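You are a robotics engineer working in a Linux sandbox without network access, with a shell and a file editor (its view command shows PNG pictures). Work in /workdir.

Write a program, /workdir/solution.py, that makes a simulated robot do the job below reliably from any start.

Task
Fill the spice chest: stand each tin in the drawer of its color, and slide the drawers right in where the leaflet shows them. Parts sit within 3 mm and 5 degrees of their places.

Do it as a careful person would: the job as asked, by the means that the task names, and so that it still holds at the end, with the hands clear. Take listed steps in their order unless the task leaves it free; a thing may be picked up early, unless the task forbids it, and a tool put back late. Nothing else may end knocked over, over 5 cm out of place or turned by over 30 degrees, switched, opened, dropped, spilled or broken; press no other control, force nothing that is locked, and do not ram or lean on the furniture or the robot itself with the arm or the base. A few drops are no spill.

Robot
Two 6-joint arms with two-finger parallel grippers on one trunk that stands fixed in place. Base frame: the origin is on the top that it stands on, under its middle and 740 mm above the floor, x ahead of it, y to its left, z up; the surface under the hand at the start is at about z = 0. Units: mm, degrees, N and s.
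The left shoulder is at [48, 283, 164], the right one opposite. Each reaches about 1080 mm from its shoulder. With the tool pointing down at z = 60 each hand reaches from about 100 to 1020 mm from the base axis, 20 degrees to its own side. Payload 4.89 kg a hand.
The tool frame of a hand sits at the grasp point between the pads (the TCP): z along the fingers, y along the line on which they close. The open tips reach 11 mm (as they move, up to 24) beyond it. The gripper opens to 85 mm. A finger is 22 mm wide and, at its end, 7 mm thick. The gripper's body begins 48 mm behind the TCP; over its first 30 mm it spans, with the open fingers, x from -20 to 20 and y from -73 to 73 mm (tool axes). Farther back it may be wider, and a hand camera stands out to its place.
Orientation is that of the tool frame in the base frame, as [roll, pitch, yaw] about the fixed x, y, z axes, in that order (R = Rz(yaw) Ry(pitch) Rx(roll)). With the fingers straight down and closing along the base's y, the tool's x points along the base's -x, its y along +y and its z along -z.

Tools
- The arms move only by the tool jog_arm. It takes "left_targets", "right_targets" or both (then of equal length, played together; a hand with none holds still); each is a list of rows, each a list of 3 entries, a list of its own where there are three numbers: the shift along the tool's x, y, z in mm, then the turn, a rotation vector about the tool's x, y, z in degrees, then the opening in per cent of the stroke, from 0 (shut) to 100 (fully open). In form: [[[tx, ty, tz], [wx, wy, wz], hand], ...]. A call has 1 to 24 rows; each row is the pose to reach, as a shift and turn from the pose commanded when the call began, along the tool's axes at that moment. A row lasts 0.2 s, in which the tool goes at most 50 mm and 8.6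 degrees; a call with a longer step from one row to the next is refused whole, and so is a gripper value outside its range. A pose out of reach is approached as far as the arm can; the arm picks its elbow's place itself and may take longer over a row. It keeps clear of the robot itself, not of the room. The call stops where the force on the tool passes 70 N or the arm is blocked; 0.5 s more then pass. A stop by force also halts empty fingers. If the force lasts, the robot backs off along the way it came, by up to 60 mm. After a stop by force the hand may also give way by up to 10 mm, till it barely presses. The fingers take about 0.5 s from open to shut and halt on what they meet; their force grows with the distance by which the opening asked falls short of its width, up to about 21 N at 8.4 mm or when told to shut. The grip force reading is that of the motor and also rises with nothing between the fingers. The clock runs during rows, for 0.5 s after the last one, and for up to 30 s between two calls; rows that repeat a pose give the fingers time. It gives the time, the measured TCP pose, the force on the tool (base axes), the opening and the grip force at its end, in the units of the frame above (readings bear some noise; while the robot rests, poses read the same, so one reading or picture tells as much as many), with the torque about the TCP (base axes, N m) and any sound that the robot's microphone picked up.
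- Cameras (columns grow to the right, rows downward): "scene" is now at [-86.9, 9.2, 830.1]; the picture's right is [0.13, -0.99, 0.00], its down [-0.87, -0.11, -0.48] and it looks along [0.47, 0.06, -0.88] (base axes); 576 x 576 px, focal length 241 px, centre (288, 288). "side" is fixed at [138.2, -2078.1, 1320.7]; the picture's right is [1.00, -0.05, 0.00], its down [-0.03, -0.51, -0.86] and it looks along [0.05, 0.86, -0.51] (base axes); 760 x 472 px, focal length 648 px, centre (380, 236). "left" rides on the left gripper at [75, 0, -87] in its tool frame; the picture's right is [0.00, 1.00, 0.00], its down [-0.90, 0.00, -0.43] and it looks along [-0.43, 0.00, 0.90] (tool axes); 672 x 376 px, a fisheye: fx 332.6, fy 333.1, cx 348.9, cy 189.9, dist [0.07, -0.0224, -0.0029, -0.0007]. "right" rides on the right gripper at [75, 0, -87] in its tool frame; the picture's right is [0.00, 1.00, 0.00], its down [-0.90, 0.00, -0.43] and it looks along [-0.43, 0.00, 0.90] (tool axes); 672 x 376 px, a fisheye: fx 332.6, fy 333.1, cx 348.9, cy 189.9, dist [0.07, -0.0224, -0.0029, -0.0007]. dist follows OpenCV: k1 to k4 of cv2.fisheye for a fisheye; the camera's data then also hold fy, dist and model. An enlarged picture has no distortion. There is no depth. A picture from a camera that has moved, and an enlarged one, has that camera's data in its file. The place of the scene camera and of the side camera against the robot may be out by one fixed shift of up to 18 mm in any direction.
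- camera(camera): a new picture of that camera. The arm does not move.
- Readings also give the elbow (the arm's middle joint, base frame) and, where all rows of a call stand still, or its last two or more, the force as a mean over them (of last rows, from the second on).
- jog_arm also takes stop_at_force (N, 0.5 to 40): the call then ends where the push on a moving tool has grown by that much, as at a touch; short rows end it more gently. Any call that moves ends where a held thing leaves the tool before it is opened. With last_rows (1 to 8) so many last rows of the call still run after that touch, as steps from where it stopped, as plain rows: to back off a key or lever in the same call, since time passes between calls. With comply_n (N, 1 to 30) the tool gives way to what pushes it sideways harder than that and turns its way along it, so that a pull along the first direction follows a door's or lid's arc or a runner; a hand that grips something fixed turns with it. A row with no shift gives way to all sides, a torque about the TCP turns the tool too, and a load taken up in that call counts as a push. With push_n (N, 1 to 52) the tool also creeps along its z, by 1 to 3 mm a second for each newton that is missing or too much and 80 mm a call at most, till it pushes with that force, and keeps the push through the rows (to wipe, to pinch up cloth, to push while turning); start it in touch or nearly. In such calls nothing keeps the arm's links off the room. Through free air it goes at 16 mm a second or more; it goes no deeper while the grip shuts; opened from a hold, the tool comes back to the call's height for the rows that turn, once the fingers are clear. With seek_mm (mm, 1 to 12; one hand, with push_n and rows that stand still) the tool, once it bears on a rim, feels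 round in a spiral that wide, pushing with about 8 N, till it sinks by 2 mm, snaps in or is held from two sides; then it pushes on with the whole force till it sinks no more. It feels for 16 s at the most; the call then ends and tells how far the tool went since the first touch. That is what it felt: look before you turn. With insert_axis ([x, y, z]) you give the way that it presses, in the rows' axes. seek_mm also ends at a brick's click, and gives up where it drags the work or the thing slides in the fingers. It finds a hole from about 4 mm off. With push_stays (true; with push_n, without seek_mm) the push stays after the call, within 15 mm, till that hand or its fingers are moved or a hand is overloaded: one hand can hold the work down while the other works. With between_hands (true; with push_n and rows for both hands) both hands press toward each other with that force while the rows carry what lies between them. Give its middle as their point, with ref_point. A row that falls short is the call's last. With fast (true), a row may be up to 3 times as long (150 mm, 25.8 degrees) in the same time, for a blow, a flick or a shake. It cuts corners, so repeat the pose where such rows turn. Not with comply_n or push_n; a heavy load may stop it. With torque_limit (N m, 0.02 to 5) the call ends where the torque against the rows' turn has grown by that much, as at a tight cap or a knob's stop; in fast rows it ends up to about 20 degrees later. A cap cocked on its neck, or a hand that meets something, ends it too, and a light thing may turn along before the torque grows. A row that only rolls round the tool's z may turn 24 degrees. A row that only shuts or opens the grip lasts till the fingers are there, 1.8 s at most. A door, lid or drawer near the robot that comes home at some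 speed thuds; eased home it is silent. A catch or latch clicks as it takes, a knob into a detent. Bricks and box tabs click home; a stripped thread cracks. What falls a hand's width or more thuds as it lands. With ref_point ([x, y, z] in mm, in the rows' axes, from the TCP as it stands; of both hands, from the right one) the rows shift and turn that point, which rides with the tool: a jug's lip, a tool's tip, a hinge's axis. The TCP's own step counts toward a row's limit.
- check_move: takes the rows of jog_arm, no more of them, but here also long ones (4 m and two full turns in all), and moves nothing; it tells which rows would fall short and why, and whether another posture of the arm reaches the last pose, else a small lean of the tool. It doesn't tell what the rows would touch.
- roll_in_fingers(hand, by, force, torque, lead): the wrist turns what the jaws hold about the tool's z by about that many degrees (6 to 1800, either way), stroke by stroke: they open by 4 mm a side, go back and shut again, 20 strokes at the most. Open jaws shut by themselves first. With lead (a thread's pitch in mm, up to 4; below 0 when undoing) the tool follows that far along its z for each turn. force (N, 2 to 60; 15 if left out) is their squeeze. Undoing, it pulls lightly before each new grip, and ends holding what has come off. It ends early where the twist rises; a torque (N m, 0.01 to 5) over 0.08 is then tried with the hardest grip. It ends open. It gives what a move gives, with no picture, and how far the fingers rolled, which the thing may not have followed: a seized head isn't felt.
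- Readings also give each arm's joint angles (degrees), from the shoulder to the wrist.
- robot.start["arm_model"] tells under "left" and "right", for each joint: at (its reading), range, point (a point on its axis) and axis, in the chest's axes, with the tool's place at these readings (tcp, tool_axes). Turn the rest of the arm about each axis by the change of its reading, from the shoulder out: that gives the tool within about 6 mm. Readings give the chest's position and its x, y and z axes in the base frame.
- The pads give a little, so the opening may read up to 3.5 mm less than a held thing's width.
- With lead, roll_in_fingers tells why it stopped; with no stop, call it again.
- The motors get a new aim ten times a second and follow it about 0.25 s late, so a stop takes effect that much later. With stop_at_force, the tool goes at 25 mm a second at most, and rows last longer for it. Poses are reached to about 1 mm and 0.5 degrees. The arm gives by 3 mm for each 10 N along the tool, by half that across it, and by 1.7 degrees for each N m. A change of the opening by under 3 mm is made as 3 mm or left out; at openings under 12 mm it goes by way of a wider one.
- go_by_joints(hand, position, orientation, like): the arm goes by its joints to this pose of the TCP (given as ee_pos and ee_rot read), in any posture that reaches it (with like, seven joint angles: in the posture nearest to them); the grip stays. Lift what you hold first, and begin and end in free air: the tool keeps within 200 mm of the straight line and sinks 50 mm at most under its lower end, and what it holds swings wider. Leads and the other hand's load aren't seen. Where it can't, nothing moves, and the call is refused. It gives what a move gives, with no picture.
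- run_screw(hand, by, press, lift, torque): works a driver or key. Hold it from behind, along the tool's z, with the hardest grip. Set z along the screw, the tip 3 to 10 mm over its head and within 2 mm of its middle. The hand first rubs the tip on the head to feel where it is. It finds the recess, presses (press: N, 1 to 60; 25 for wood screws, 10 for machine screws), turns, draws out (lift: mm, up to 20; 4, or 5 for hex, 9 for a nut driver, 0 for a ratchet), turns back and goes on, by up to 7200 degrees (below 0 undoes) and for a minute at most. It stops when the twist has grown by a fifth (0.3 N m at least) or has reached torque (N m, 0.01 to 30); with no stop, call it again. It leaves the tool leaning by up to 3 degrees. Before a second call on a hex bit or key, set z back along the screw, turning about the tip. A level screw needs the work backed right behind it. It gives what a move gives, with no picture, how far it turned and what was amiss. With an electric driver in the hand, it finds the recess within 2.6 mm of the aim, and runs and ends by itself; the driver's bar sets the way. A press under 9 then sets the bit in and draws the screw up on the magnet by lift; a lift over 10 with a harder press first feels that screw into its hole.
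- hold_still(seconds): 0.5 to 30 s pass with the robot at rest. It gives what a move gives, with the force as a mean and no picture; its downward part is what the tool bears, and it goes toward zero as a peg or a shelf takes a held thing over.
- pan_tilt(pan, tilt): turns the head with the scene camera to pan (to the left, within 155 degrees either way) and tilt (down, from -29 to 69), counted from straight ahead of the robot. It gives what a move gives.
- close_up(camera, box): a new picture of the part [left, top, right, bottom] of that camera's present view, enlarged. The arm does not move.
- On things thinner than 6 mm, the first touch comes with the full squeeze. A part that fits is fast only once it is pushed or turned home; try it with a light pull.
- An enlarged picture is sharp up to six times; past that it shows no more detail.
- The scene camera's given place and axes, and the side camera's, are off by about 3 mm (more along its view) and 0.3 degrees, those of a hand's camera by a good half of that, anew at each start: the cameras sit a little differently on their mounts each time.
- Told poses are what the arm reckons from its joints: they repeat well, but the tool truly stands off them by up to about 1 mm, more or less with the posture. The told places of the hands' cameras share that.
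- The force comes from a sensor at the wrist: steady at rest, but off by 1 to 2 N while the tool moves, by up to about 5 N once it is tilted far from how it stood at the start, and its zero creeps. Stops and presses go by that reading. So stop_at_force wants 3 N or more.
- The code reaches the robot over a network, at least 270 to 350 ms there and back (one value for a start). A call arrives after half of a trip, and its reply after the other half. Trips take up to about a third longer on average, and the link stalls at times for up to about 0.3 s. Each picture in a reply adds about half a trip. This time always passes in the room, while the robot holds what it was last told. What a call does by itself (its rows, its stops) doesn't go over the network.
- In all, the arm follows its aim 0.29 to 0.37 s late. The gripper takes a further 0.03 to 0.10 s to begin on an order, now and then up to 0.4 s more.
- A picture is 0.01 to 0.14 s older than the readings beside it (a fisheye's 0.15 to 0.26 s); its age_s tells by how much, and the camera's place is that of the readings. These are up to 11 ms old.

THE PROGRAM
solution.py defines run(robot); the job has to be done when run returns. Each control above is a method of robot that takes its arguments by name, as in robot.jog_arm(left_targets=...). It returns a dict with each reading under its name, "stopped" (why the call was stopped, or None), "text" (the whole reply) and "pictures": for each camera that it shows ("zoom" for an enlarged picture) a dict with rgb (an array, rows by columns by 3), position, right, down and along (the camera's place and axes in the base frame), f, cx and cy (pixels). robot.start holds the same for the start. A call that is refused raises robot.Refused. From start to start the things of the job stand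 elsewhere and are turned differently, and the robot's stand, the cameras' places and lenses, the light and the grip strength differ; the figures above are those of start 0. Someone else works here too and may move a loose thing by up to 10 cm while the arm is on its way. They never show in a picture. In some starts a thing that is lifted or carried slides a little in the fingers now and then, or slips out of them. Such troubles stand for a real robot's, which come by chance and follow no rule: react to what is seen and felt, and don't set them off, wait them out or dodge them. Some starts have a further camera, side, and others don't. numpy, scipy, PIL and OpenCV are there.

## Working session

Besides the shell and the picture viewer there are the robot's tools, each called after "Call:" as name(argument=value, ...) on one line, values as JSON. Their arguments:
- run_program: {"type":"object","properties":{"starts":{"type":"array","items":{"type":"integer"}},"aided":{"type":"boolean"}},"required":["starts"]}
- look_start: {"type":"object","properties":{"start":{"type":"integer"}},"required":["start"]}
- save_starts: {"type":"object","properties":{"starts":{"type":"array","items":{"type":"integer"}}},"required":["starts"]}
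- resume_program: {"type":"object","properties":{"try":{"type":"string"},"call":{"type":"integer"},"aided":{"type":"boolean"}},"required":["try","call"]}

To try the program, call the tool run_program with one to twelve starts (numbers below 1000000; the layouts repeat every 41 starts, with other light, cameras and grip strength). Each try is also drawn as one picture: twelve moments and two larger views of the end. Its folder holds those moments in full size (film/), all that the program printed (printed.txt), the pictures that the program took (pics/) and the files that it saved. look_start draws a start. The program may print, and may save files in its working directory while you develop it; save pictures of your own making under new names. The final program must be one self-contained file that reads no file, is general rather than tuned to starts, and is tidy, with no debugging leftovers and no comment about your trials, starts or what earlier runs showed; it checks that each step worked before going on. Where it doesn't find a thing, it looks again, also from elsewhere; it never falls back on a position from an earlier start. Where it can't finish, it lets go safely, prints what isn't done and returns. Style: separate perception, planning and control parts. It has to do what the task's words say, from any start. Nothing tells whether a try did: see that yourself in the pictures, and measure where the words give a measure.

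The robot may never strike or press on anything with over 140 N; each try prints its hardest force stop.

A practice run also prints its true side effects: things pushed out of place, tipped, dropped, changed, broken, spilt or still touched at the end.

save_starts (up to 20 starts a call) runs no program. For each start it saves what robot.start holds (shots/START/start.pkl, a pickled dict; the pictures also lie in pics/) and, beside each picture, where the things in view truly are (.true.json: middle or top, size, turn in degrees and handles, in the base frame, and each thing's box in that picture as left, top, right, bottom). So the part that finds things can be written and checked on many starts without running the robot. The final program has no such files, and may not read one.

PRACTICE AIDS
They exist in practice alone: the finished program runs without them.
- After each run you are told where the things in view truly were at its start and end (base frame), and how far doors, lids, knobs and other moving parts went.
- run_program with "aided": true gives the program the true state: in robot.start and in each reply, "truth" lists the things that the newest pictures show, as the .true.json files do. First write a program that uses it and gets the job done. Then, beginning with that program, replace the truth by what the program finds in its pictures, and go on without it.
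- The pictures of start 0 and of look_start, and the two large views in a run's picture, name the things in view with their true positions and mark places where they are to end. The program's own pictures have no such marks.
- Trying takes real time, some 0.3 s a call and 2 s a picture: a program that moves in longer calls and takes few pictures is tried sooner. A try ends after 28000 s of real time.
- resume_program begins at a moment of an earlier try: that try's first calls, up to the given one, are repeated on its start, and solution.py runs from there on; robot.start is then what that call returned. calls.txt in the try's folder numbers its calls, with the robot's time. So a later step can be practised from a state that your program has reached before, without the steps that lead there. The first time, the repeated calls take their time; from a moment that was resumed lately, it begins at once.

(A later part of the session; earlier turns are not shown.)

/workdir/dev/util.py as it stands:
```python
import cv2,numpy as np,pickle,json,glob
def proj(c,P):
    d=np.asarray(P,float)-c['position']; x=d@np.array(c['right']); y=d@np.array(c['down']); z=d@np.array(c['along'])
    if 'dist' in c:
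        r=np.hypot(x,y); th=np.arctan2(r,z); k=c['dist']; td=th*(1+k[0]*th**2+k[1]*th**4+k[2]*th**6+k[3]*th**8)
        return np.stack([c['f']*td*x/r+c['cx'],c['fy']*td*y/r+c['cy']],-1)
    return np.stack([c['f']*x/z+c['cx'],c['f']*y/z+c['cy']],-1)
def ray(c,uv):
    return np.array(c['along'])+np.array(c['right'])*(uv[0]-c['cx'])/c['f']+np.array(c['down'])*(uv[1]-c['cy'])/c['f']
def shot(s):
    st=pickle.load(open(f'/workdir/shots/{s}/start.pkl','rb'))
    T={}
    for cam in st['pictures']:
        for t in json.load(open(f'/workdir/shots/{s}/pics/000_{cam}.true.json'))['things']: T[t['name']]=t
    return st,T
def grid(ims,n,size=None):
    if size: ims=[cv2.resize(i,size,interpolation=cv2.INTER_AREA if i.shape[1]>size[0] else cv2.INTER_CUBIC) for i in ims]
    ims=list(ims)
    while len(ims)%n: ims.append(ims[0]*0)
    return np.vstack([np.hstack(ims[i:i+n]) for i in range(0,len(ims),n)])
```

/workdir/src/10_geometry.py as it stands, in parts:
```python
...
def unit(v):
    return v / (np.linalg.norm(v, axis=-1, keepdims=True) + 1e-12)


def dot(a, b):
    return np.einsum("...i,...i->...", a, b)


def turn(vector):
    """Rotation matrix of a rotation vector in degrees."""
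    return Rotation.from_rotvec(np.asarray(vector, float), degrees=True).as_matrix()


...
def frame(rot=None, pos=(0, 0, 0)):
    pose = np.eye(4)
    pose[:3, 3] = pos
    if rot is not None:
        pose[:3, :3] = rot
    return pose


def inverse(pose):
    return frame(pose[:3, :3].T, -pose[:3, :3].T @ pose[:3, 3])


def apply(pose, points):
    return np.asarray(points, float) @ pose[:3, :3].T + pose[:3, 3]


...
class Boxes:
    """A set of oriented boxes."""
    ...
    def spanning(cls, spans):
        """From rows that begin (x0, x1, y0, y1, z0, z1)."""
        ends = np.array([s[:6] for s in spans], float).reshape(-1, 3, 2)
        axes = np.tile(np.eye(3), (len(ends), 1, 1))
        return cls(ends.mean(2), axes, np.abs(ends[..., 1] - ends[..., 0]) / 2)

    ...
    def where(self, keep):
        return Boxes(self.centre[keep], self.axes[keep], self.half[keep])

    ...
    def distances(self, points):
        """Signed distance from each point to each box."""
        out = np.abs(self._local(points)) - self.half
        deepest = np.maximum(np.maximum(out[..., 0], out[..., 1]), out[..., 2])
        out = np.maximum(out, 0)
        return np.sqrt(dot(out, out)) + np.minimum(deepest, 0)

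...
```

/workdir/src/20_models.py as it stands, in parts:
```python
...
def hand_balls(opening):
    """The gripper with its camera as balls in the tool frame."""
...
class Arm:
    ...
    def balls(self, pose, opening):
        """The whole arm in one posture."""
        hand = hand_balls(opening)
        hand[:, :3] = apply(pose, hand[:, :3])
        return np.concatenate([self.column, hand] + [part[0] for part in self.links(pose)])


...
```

View /workdir/pics/a.png

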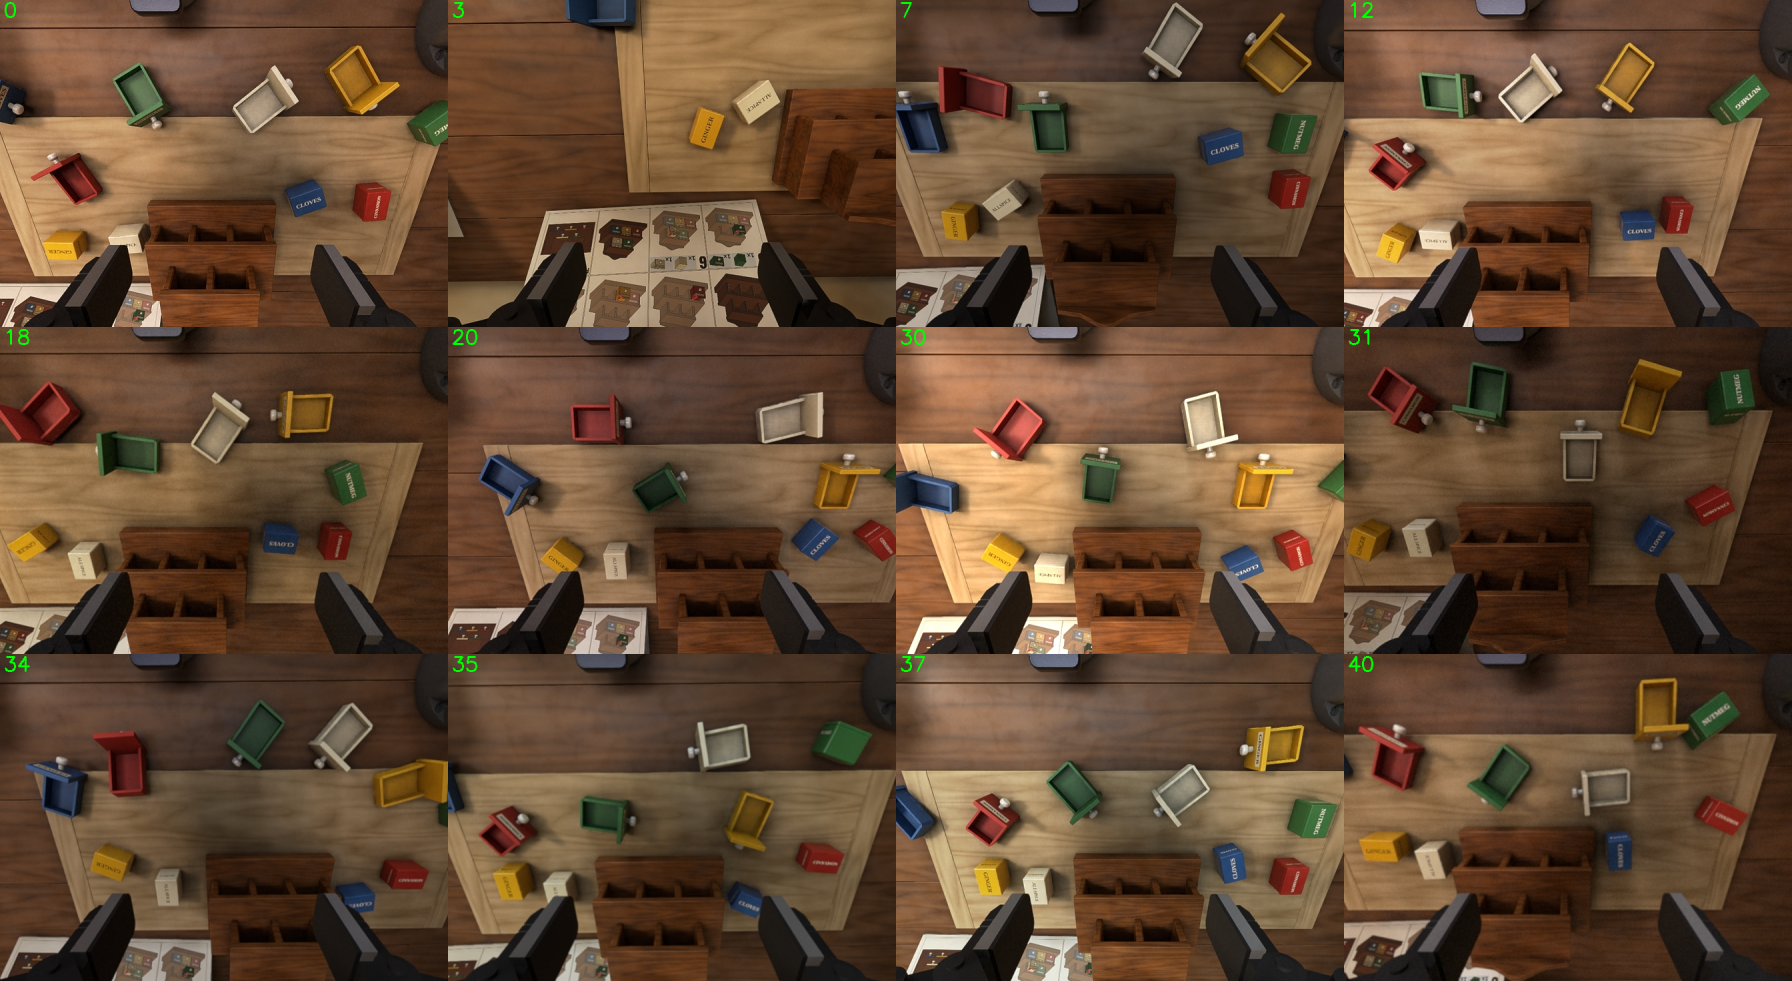

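```bash
cd /workdir; cat > src/30_views.py <<'E'

# ======================================================================================
# Perception: pictures, and fitting a shape to them
# ======================================================================================

class View:
    """An enlarged picture with the place that it was taken from."""

    def __init__(self, picture, robot_balls, eye_offset=(0, 0, 0)):
        self.rot = np.array([picture["right"], picture["down"], picture["along"]], float).T
        self.eye = np.asarray(picture["position"], float) + self.rot @ eye_offset
        self.focal = float(picture["f"])
        self.centre = np.array([picture["cx"], picture["cy"]], float) - 0.5
        self.rgb = picture["rgb"]
        self.tone = np.log(cv2.GaussianBlur(self.rgb.astype(np.float32), (0, 0), 0.9) + 10)
        self.open = self._open_pixels(robot_balls)
        self.likeness = {}

    def _open_pixels(self, balls):
        """1 where the robot itself is not in the picture."""
        mask = np.ones(self.rgb.shape[:2], np.uint8)
        way = balls[:, :3] - self.eye
        distance = np.linalg.norm(way, axis=1)
        seen = (way @ self.rot[:, 2] > 0.3 * distance) & (distance > 1.5 * balls[:, 3])
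        a = unit(np.cross(way[seen], self.rot[:, 1]))
        b = unit(np.cross(way[seen], a))
        angles = np.arange(12)[:, None, None] * np.pi / 6
        rims = balls[seen, :3] + 1.15 * balls[seen, 3:] * (np.cos(angles) * a + np.sin(angles) * b)
        for rim in self.project(rims).transpose(1, 0, 2):
            cv2.fillConvexPoly(mask, np.clip(rim, -5000, 5000).astype(np.int32), 0)
        mask[:3], mask[-3:], mask[:, :3], mask[:, -3:] = 0, 0, 0, 0
        return mask.astype(np.float32)

    def project(self, points):
        local = (points - self.eye) @ self.rot
        return local[..., :2] * (self.focal / np.maximum(local[..., 2:], 1.0)) + self.centre

    def rays(self, pixels):
        flat = (np.asarray(pixels, float) - self.centre) / self.focal
        return np.concatenate([flat, np.ones(flat.shape[:-1] + (1,))], -1) @ self.rot.T

    def pixel_size(self, point):
        return max((point - self.eye) @ self.rot[:, 2], 1.0) / self.focal

    @staticmethod
    def read(image, pixels):
        """Image values at any array of pixel places; 0 outside."""
        count = pixels.size // 2
        places = np.zeros((count // 1024 + 1, 1024, 2), np.float32)
        places.reshape(-1, 2)[:count] = pixels.reshape(-1, 2)
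        values = cv2.remap(image, places, None, cv2.INTER_LINEAR)
        return values.reshape(-1, *image.shape[2:])[:count].reshape(pixels.shape[:-1] + image.shape[2:])

    def at(self, image, points):
        return self.read(image, self.project(points))


def visible_edges(shape, pose, view, screens):
    """The shape's edge points that the view shows, with `screens` standing in the way.

    Gives their places, the directions across and along each edge as seen from the camera,
    which of them lie on the outline, and their numbers in the shape.
    """
    eye = apply(inverse(pose), view.eye)
    sight = unit(eye - shape.spine)
    faces_a, faces_b = dot(shape.normal_a, sight) > 0, dot(shape.normal_b, sight) > 0
    across = np.cross(shape.tangent, sight)
    index = np.flatnonzero(np.where(shape.outer, faces_a | faces_b, faces_a & faces_b)
                           & (dot(across, across) > 0.07))
    corner, radius = (shape.normal_a + shape.normal_b)[index], shape.radius[index, None]
    across = unit(across[index])
    across *= np.where(dot(across, corner) < 0, -1, 1)[:, None]
    profile = (faces_a ^ faces_b)[index]
    sharp = shape.spine[index] + (radius + 0.15) * corner
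    points = shape.spine[index] + radius * np.where(profile[:, None], across, unit(corner))
    outline = profile & ~shape.boxes.sight(eye, sharp + across)[1]
    points = apply(pose, points)
    keep = (~shape.boxes.sight(eye, sharp)[0] & (view.at(view.open, points) > 0.99)
            & ~screens.sight(view.eye, apply(pose, sharp))[0])
    rot = pose[:3, :3].T
    return points[keep], across[keep] @ rot, shape.tangent[index][keep] @ rot, outline[keep], index[keep]


def edge_offsets(view, points, across, along, reach, likeness=None):
    """Looks across each edge point, within `reach`, for where the picture has that edge.

    Gives the offsets and how clear the edges are, from 0 to 1. With `likeness`, only edges
    count at which the thing's colour ends.
    """
    pixel = view.pixel_size(points.mean(0))
    reach = max(reach, 2.5 * pixel)
    step = max(0.6 * pixel, reach / 12)
    count, side = int(np.ceil(reach / step)), max(2, round(2.0 / step))
    offsets = np.arange(-count - side, count + side + 1) * step
    middle = view.project(points)
    pixels = (middle[:, None, None]
              + offsets[:, None, None] * (view.project(points + across) - middle)[:, None, None]
              + np.array([-1.0, 0, 1])[:, None] * (view.project(points + along) - middle)[:, None, None])
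    tone = view.read(view.tone, pixels).mean(2)
    inner = slice(side, -side)
    change = np.linalg.norm(np.roll(tone, -1, 1) - np.roll(tone, 1, 1), axis=2)[:, inner]
    free = view.read(view.open, pixels[:, :, 1]) > 0.99
    change *= (np.roll(free, 2, 1) & np.roll(free, -2, 1))[:, inner]
    response = np.sqrt(change)
    if likeness is not None:
        total = np.cumsum(view.read(likeness, pixels).mean(2), 1)
        drop = (2 * total[:, inner] - total[:, :-2 * side] - total[:, 2 * side:]) / side
        response *= np.clip(drop, 0, 1)
    response *= np.exp(-0.5 * (offsets[inner] / reach) ** 2)
    rows = np.arange(len(points))
    best = response.argmax(1)
    inside = (best > 0) & (best < 2 * count)
    best = np.clip(best, 1, 2 * count - 1)
    before, peak, after = (change[rows, best + k] for k in (-1, 0, 1))
    fine = np.clip(0.5 * (before - after) / np.minimum(before - 2 * peak + after, -1e-6), -1, 1)
    return (best - count + fine) * step, inside * np.clip(response[rows, best] / 0.4, 0, 1) ** 2


def screens_near(screens, centre, size, view):
    """Those boxes that may come between the camera and a ball round the thing."""
    line = np.linspace(centre, view.eye, 14)
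    return screens.where(screens.distances(line).min(0) < size + 20)


FREE = (60, 60, 60, 40, 40, 40)
ON_ITS_BASE = (60, 60, 0.002, 0.002, 0.002, 40)


def fit(shape, pose, views, screens, colour=None, rough=(6, 6, 4, 3), fine=(1.8, 1.8, 1.2, 1.0),
        freedom=FREE):
    """Moves the shape until its edges lie on those in the views.

    The `rough` rounds use the outline of the colour alone, the `fine` ones all edges; each
    number is a round's reach. `freedom` tells how far the pose may be off: along the base's
    axes in mm, then about them in degrees.
    """
    centre = apply(pose, shape.middle)
    screens = [screens_near(screens, centre, shape.size, view) for view in views]
    stiffness = np.diag(1 / (np.array(freedom) * (1, 1, 1, *[np.pi / 180] * 3)) ** 2)
    moved = np.zeros(6)
    for reach, by_colour in [(r, True) for r in rough] + [(r, False) for r in fine]:
        centre, rows = apply(pose, shape.middle), []
        for view, screen in zip(views, screens):
            points, across, along, outline, _ = visible_edges(shape, pose, view, screen)
            if by_colour:
                points, across, along = points[outline], across[outline], along[outline]
            if len(points) < 8:
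                continue
            offsets, clear = edge_offsets(view, points, across, along, reach,
                                          view.likeness[colour] if by_colour else None)
            doubt = 0.3 + 0.003 * np.linalg.norm(centre - view.eye) + 0.3 * view.pixel_size(centre)
            rows.append(np.column_stack([across, np.cross(points - centre, across), offsets,
                                         clear / doubt ** 2]))
        if not rows:
            break
        rows = np.concatenate(rows)
        slope, offsets, step = rows[:, :6], rows[:, 6], np.zeros(6)
        for softness in (1.0, 0.5, 0.3, 0.3):
            weight = rows[:, 7] / (1 + ((offsets - slope @ step) / (softness * reach)) ** 2)
            normal = (slope.T * weight) @ slope
            damping = 1e-3 * np.diag(np.diag(normal))
            step = np.linalg.solve(normal + stiffness + damping,
                                   slope.T @ (weight * offsets) - stiffness @ moved)
        moved += step
        rot = turn(np.degrees(step[3:]))
        pose = frame(rot, centre + step[:3] - rot @ centre) @ pose
    return pose

E
cat > dev/lib.py <<'E'
import sys,types,glob
sys.path.insert(0,'/workdir/dev')
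from util import *
np.set_printoptions(precision=2,suppress=True,linewidth=160)
def load():
    m=types.ModuleType('S'); sys.modules['S']=m
    for f in sorted(glob.glob('/workdir/src/*.py')): exec(compile(open(f).read(),f,'exec'),m.__dict__)
    return m
S=load()
NONE=S.Boxes.spanning([])
def draw(im,view,shape,pose,screens=NONE,col=(0,255,0),k=1):
    p,a,t,o,_=S.visible_edges(shape,pose,view,screens)
    for u,v,ol in zip(view.project(p-.8*t),view.project(p+.8*t),o):
        cv2.line(im,tuple((((u+.5)*k-.5)*16).astype(int)),tuple((((v+.5)*k-.5)*16).astype(int)),col if ol else (255,255,0),1,cv2.LINE_AA,4)
def canvas(view,k=1,g=.7):
    im=(255*(view.rgb[...,::-1]/255.)**g*(.6+.4*view.open[...,None])).astype(np.uint8)
    return cv2.resize(im,None,fx=k,fy=k,interpolation=cv2.INTER_CUBIC) if k!=1 else np.ascontiguousarray(im)
def handballs(T,op):
    h=S.hand_balls(min(op,85)); h[:,:3]=S.apply(T,h[:,:3]); return h
E
python3 - <<'E'
import sys; sys.path.insert(0,'dev')
from lib import *
V=pickle.load(open('runs/006_start13/views.pkl','rb'))
ims=[]
for i in (10,11,12,13,14,3):
    v=S.View(V[i],handballs(V[i]['tool'],85)); im=canvas(v)
    if i==3: draw(im,v,S.DRAWER,S.frame(pos=(246-21.5,-90,14)))
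    else: draw(im,v,S.CHEST,S.frame(pos=(409-78,100,14)))
    ims.append(im)
cv2.imwrite('pics/a.png',grid(ims,3))
E
```

```text
(no output)
```

View /workdir/pics/a.png

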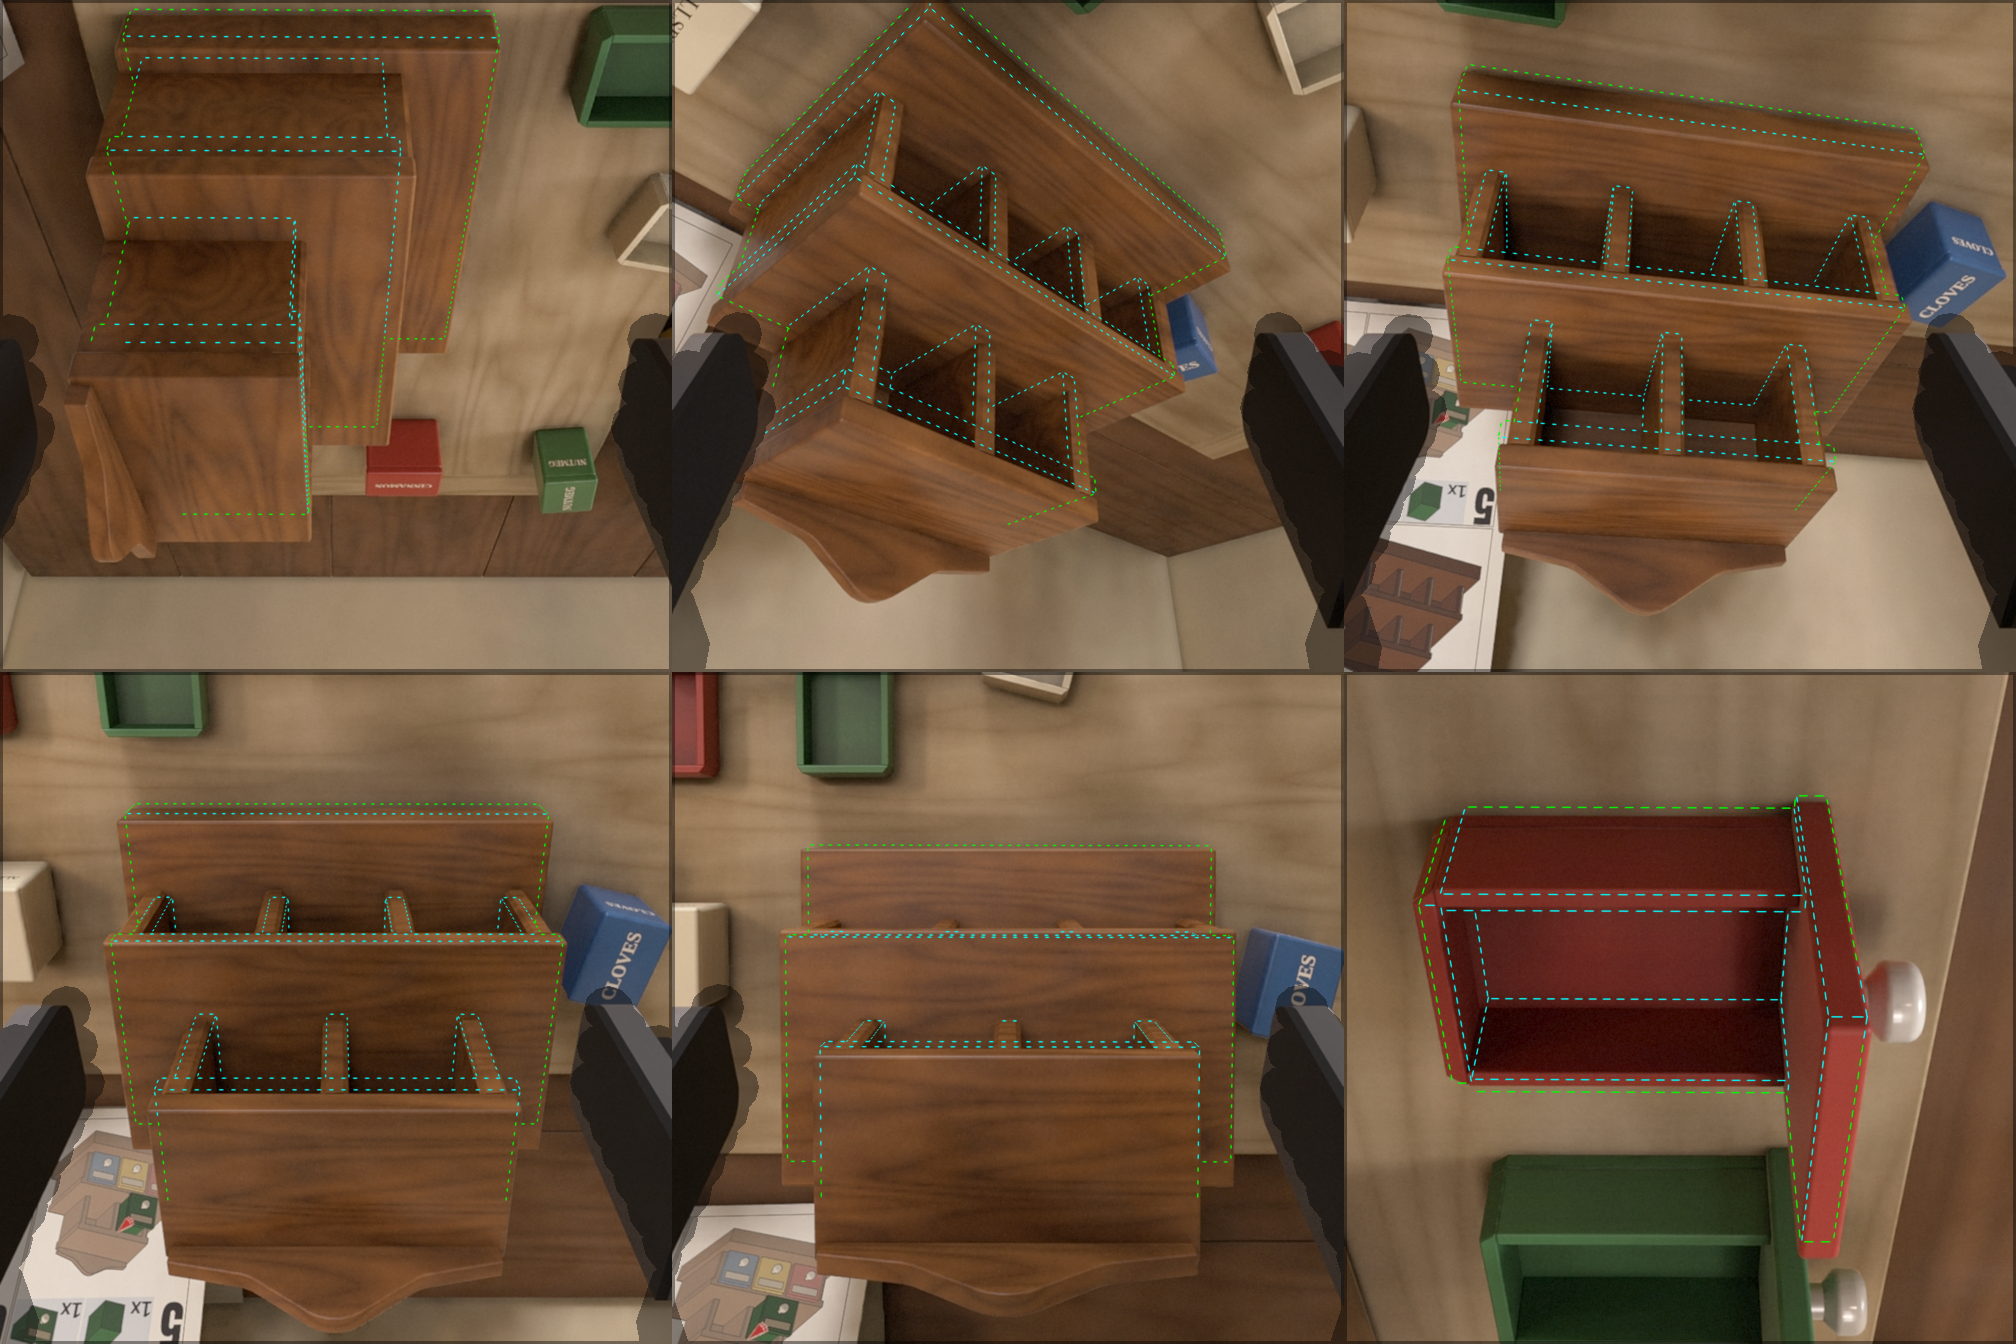

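```bash
cd /workdir && ls -la . src dev runs && wc -l src/*
```

```text
.:
total 68
drwxr-xr-x  8 agent agent  4096 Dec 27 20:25 .
drwxr-xr-x 22 root  root   4096 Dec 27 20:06 ..
drwxr-xr-x  2 agent agent  4096 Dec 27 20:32 dev
drwxr-xr-x  2 agent agent  4096 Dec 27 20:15 pics
drwxr-xr-x 18 agent agent  4096 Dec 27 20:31 runs
drwxr-xr-x 46 agent agent  4096 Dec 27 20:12 shots
-rw-r--r--  1 agent agent 27016 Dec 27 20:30 solution.py
drwxr-xr-x  2 agent agent  4096 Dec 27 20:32 src
drwxr-xr-x  3 agent agent  4096 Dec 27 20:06 start0
-rw-r--r--  1 agent agent   684 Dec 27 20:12 tab.py

dev:
total 48
drwxr-xr-x 2 agent agent 4096 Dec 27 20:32 .
drwxr-xr-x 8 agent agent 4096 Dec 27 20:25 ..
-rw-r--r-- 1 agent agent 1153 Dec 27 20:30 collect.py
-rw-r--r-- 1 agent agent  886 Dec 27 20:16 ex1.py
-rw-r--r-- 1 agent agent 1028 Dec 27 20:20 ex2.py
-rw-r--r-- 1 agent agent 4090 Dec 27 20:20 explore_base.py
-rw-r--r-- 1 agent agent 1152 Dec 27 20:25 fake.py
-rw-r--r-- 1 agent agent 1615 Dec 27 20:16 kin.py
-rw-r--r-- 1 agent agent 1223 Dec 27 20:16 kin0.py
-rw-r--r-- 1 agent agent  984 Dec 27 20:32 lib.py
-rw-r--r-- 1 agent agent 1102 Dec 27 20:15 util.py
-rw-r--r-- 1 agent agent  591 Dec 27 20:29 why.py

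runs:
total 72
drwxr-xr-x 18 agent agent 4096 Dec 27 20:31 .
drwxr-xr-x  8 agent agent 4096 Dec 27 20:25 ..
drwxr-xr-x  3 agent agent 4096 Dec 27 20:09 002_start1
drwxr-xr-x  4 agent agent 4096 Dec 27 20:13 005_start1
drwxr-xr-x  4 agent agent 4096 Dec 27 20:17 006_start13
drwxr-xr-x  4 agent agent 4096 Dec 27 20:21 007_start9
drwxr-xr-x  4 agent agent 4096 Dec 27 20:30 008_start0
drwxr-xr-x  4 agent agent 4096 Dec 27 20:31 008_start12
drwxr-xr-x  4 agent agent 4096 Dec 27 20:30 008_start18
drwxr-xr-x  4 agent agent 4096 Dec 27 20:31 008_start20
drwxr-xr-x  4 agent agent 4096 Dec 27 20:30 008_start3
drwxr-xr-x  4 agent agent 4096 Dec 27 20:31 008_start30
drwxr-xr-x  4 agent agent 4096 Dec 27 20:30 008_start31
drwxr-xr-x  4 agent agent 4096 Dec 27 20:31 008_start34
drwxr-xr-x  4 agent agent 4096 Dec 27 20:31 008_start35
drwxr-xr-x  4 agent agent 4096 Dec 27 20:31 008_start37
drwxr-xr-x  4 agent agent 4096 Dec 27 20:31 008_start40
drwxr-xr-x  4 agent agent 4096 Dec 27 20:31 008_start7

src:
total 56
drwxr-xr-x 2 agent agent  4096 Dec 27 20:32 .
drwxr-xr-x 8 agent agent  4096 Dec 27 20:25 ..
-rw-r--r-- 1 agent agent   442 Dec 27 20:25 00_head.py
-rw-r--r-- 1 agent agent  4343 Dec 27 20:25 10_geometry.py
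-rw-r--r-- 1 agent agent 10670 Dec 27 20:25 20_models.py
-rw-r--r-- 1 agent agent  8521 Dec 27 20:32 30_views.py
-rw-r--r-- 1 agent agent  7281 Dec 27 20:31 40_routes.py
-rw-r--r-- 1 agent agent  3125 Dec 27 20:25 60_control.py
   13 src/00_head.py
  133 src/10_geometry.py
  209 src/20_models.py
  168 src/30_views.py
  142 src/40_routes.py
   76 src/60_control.py
  741 total
```

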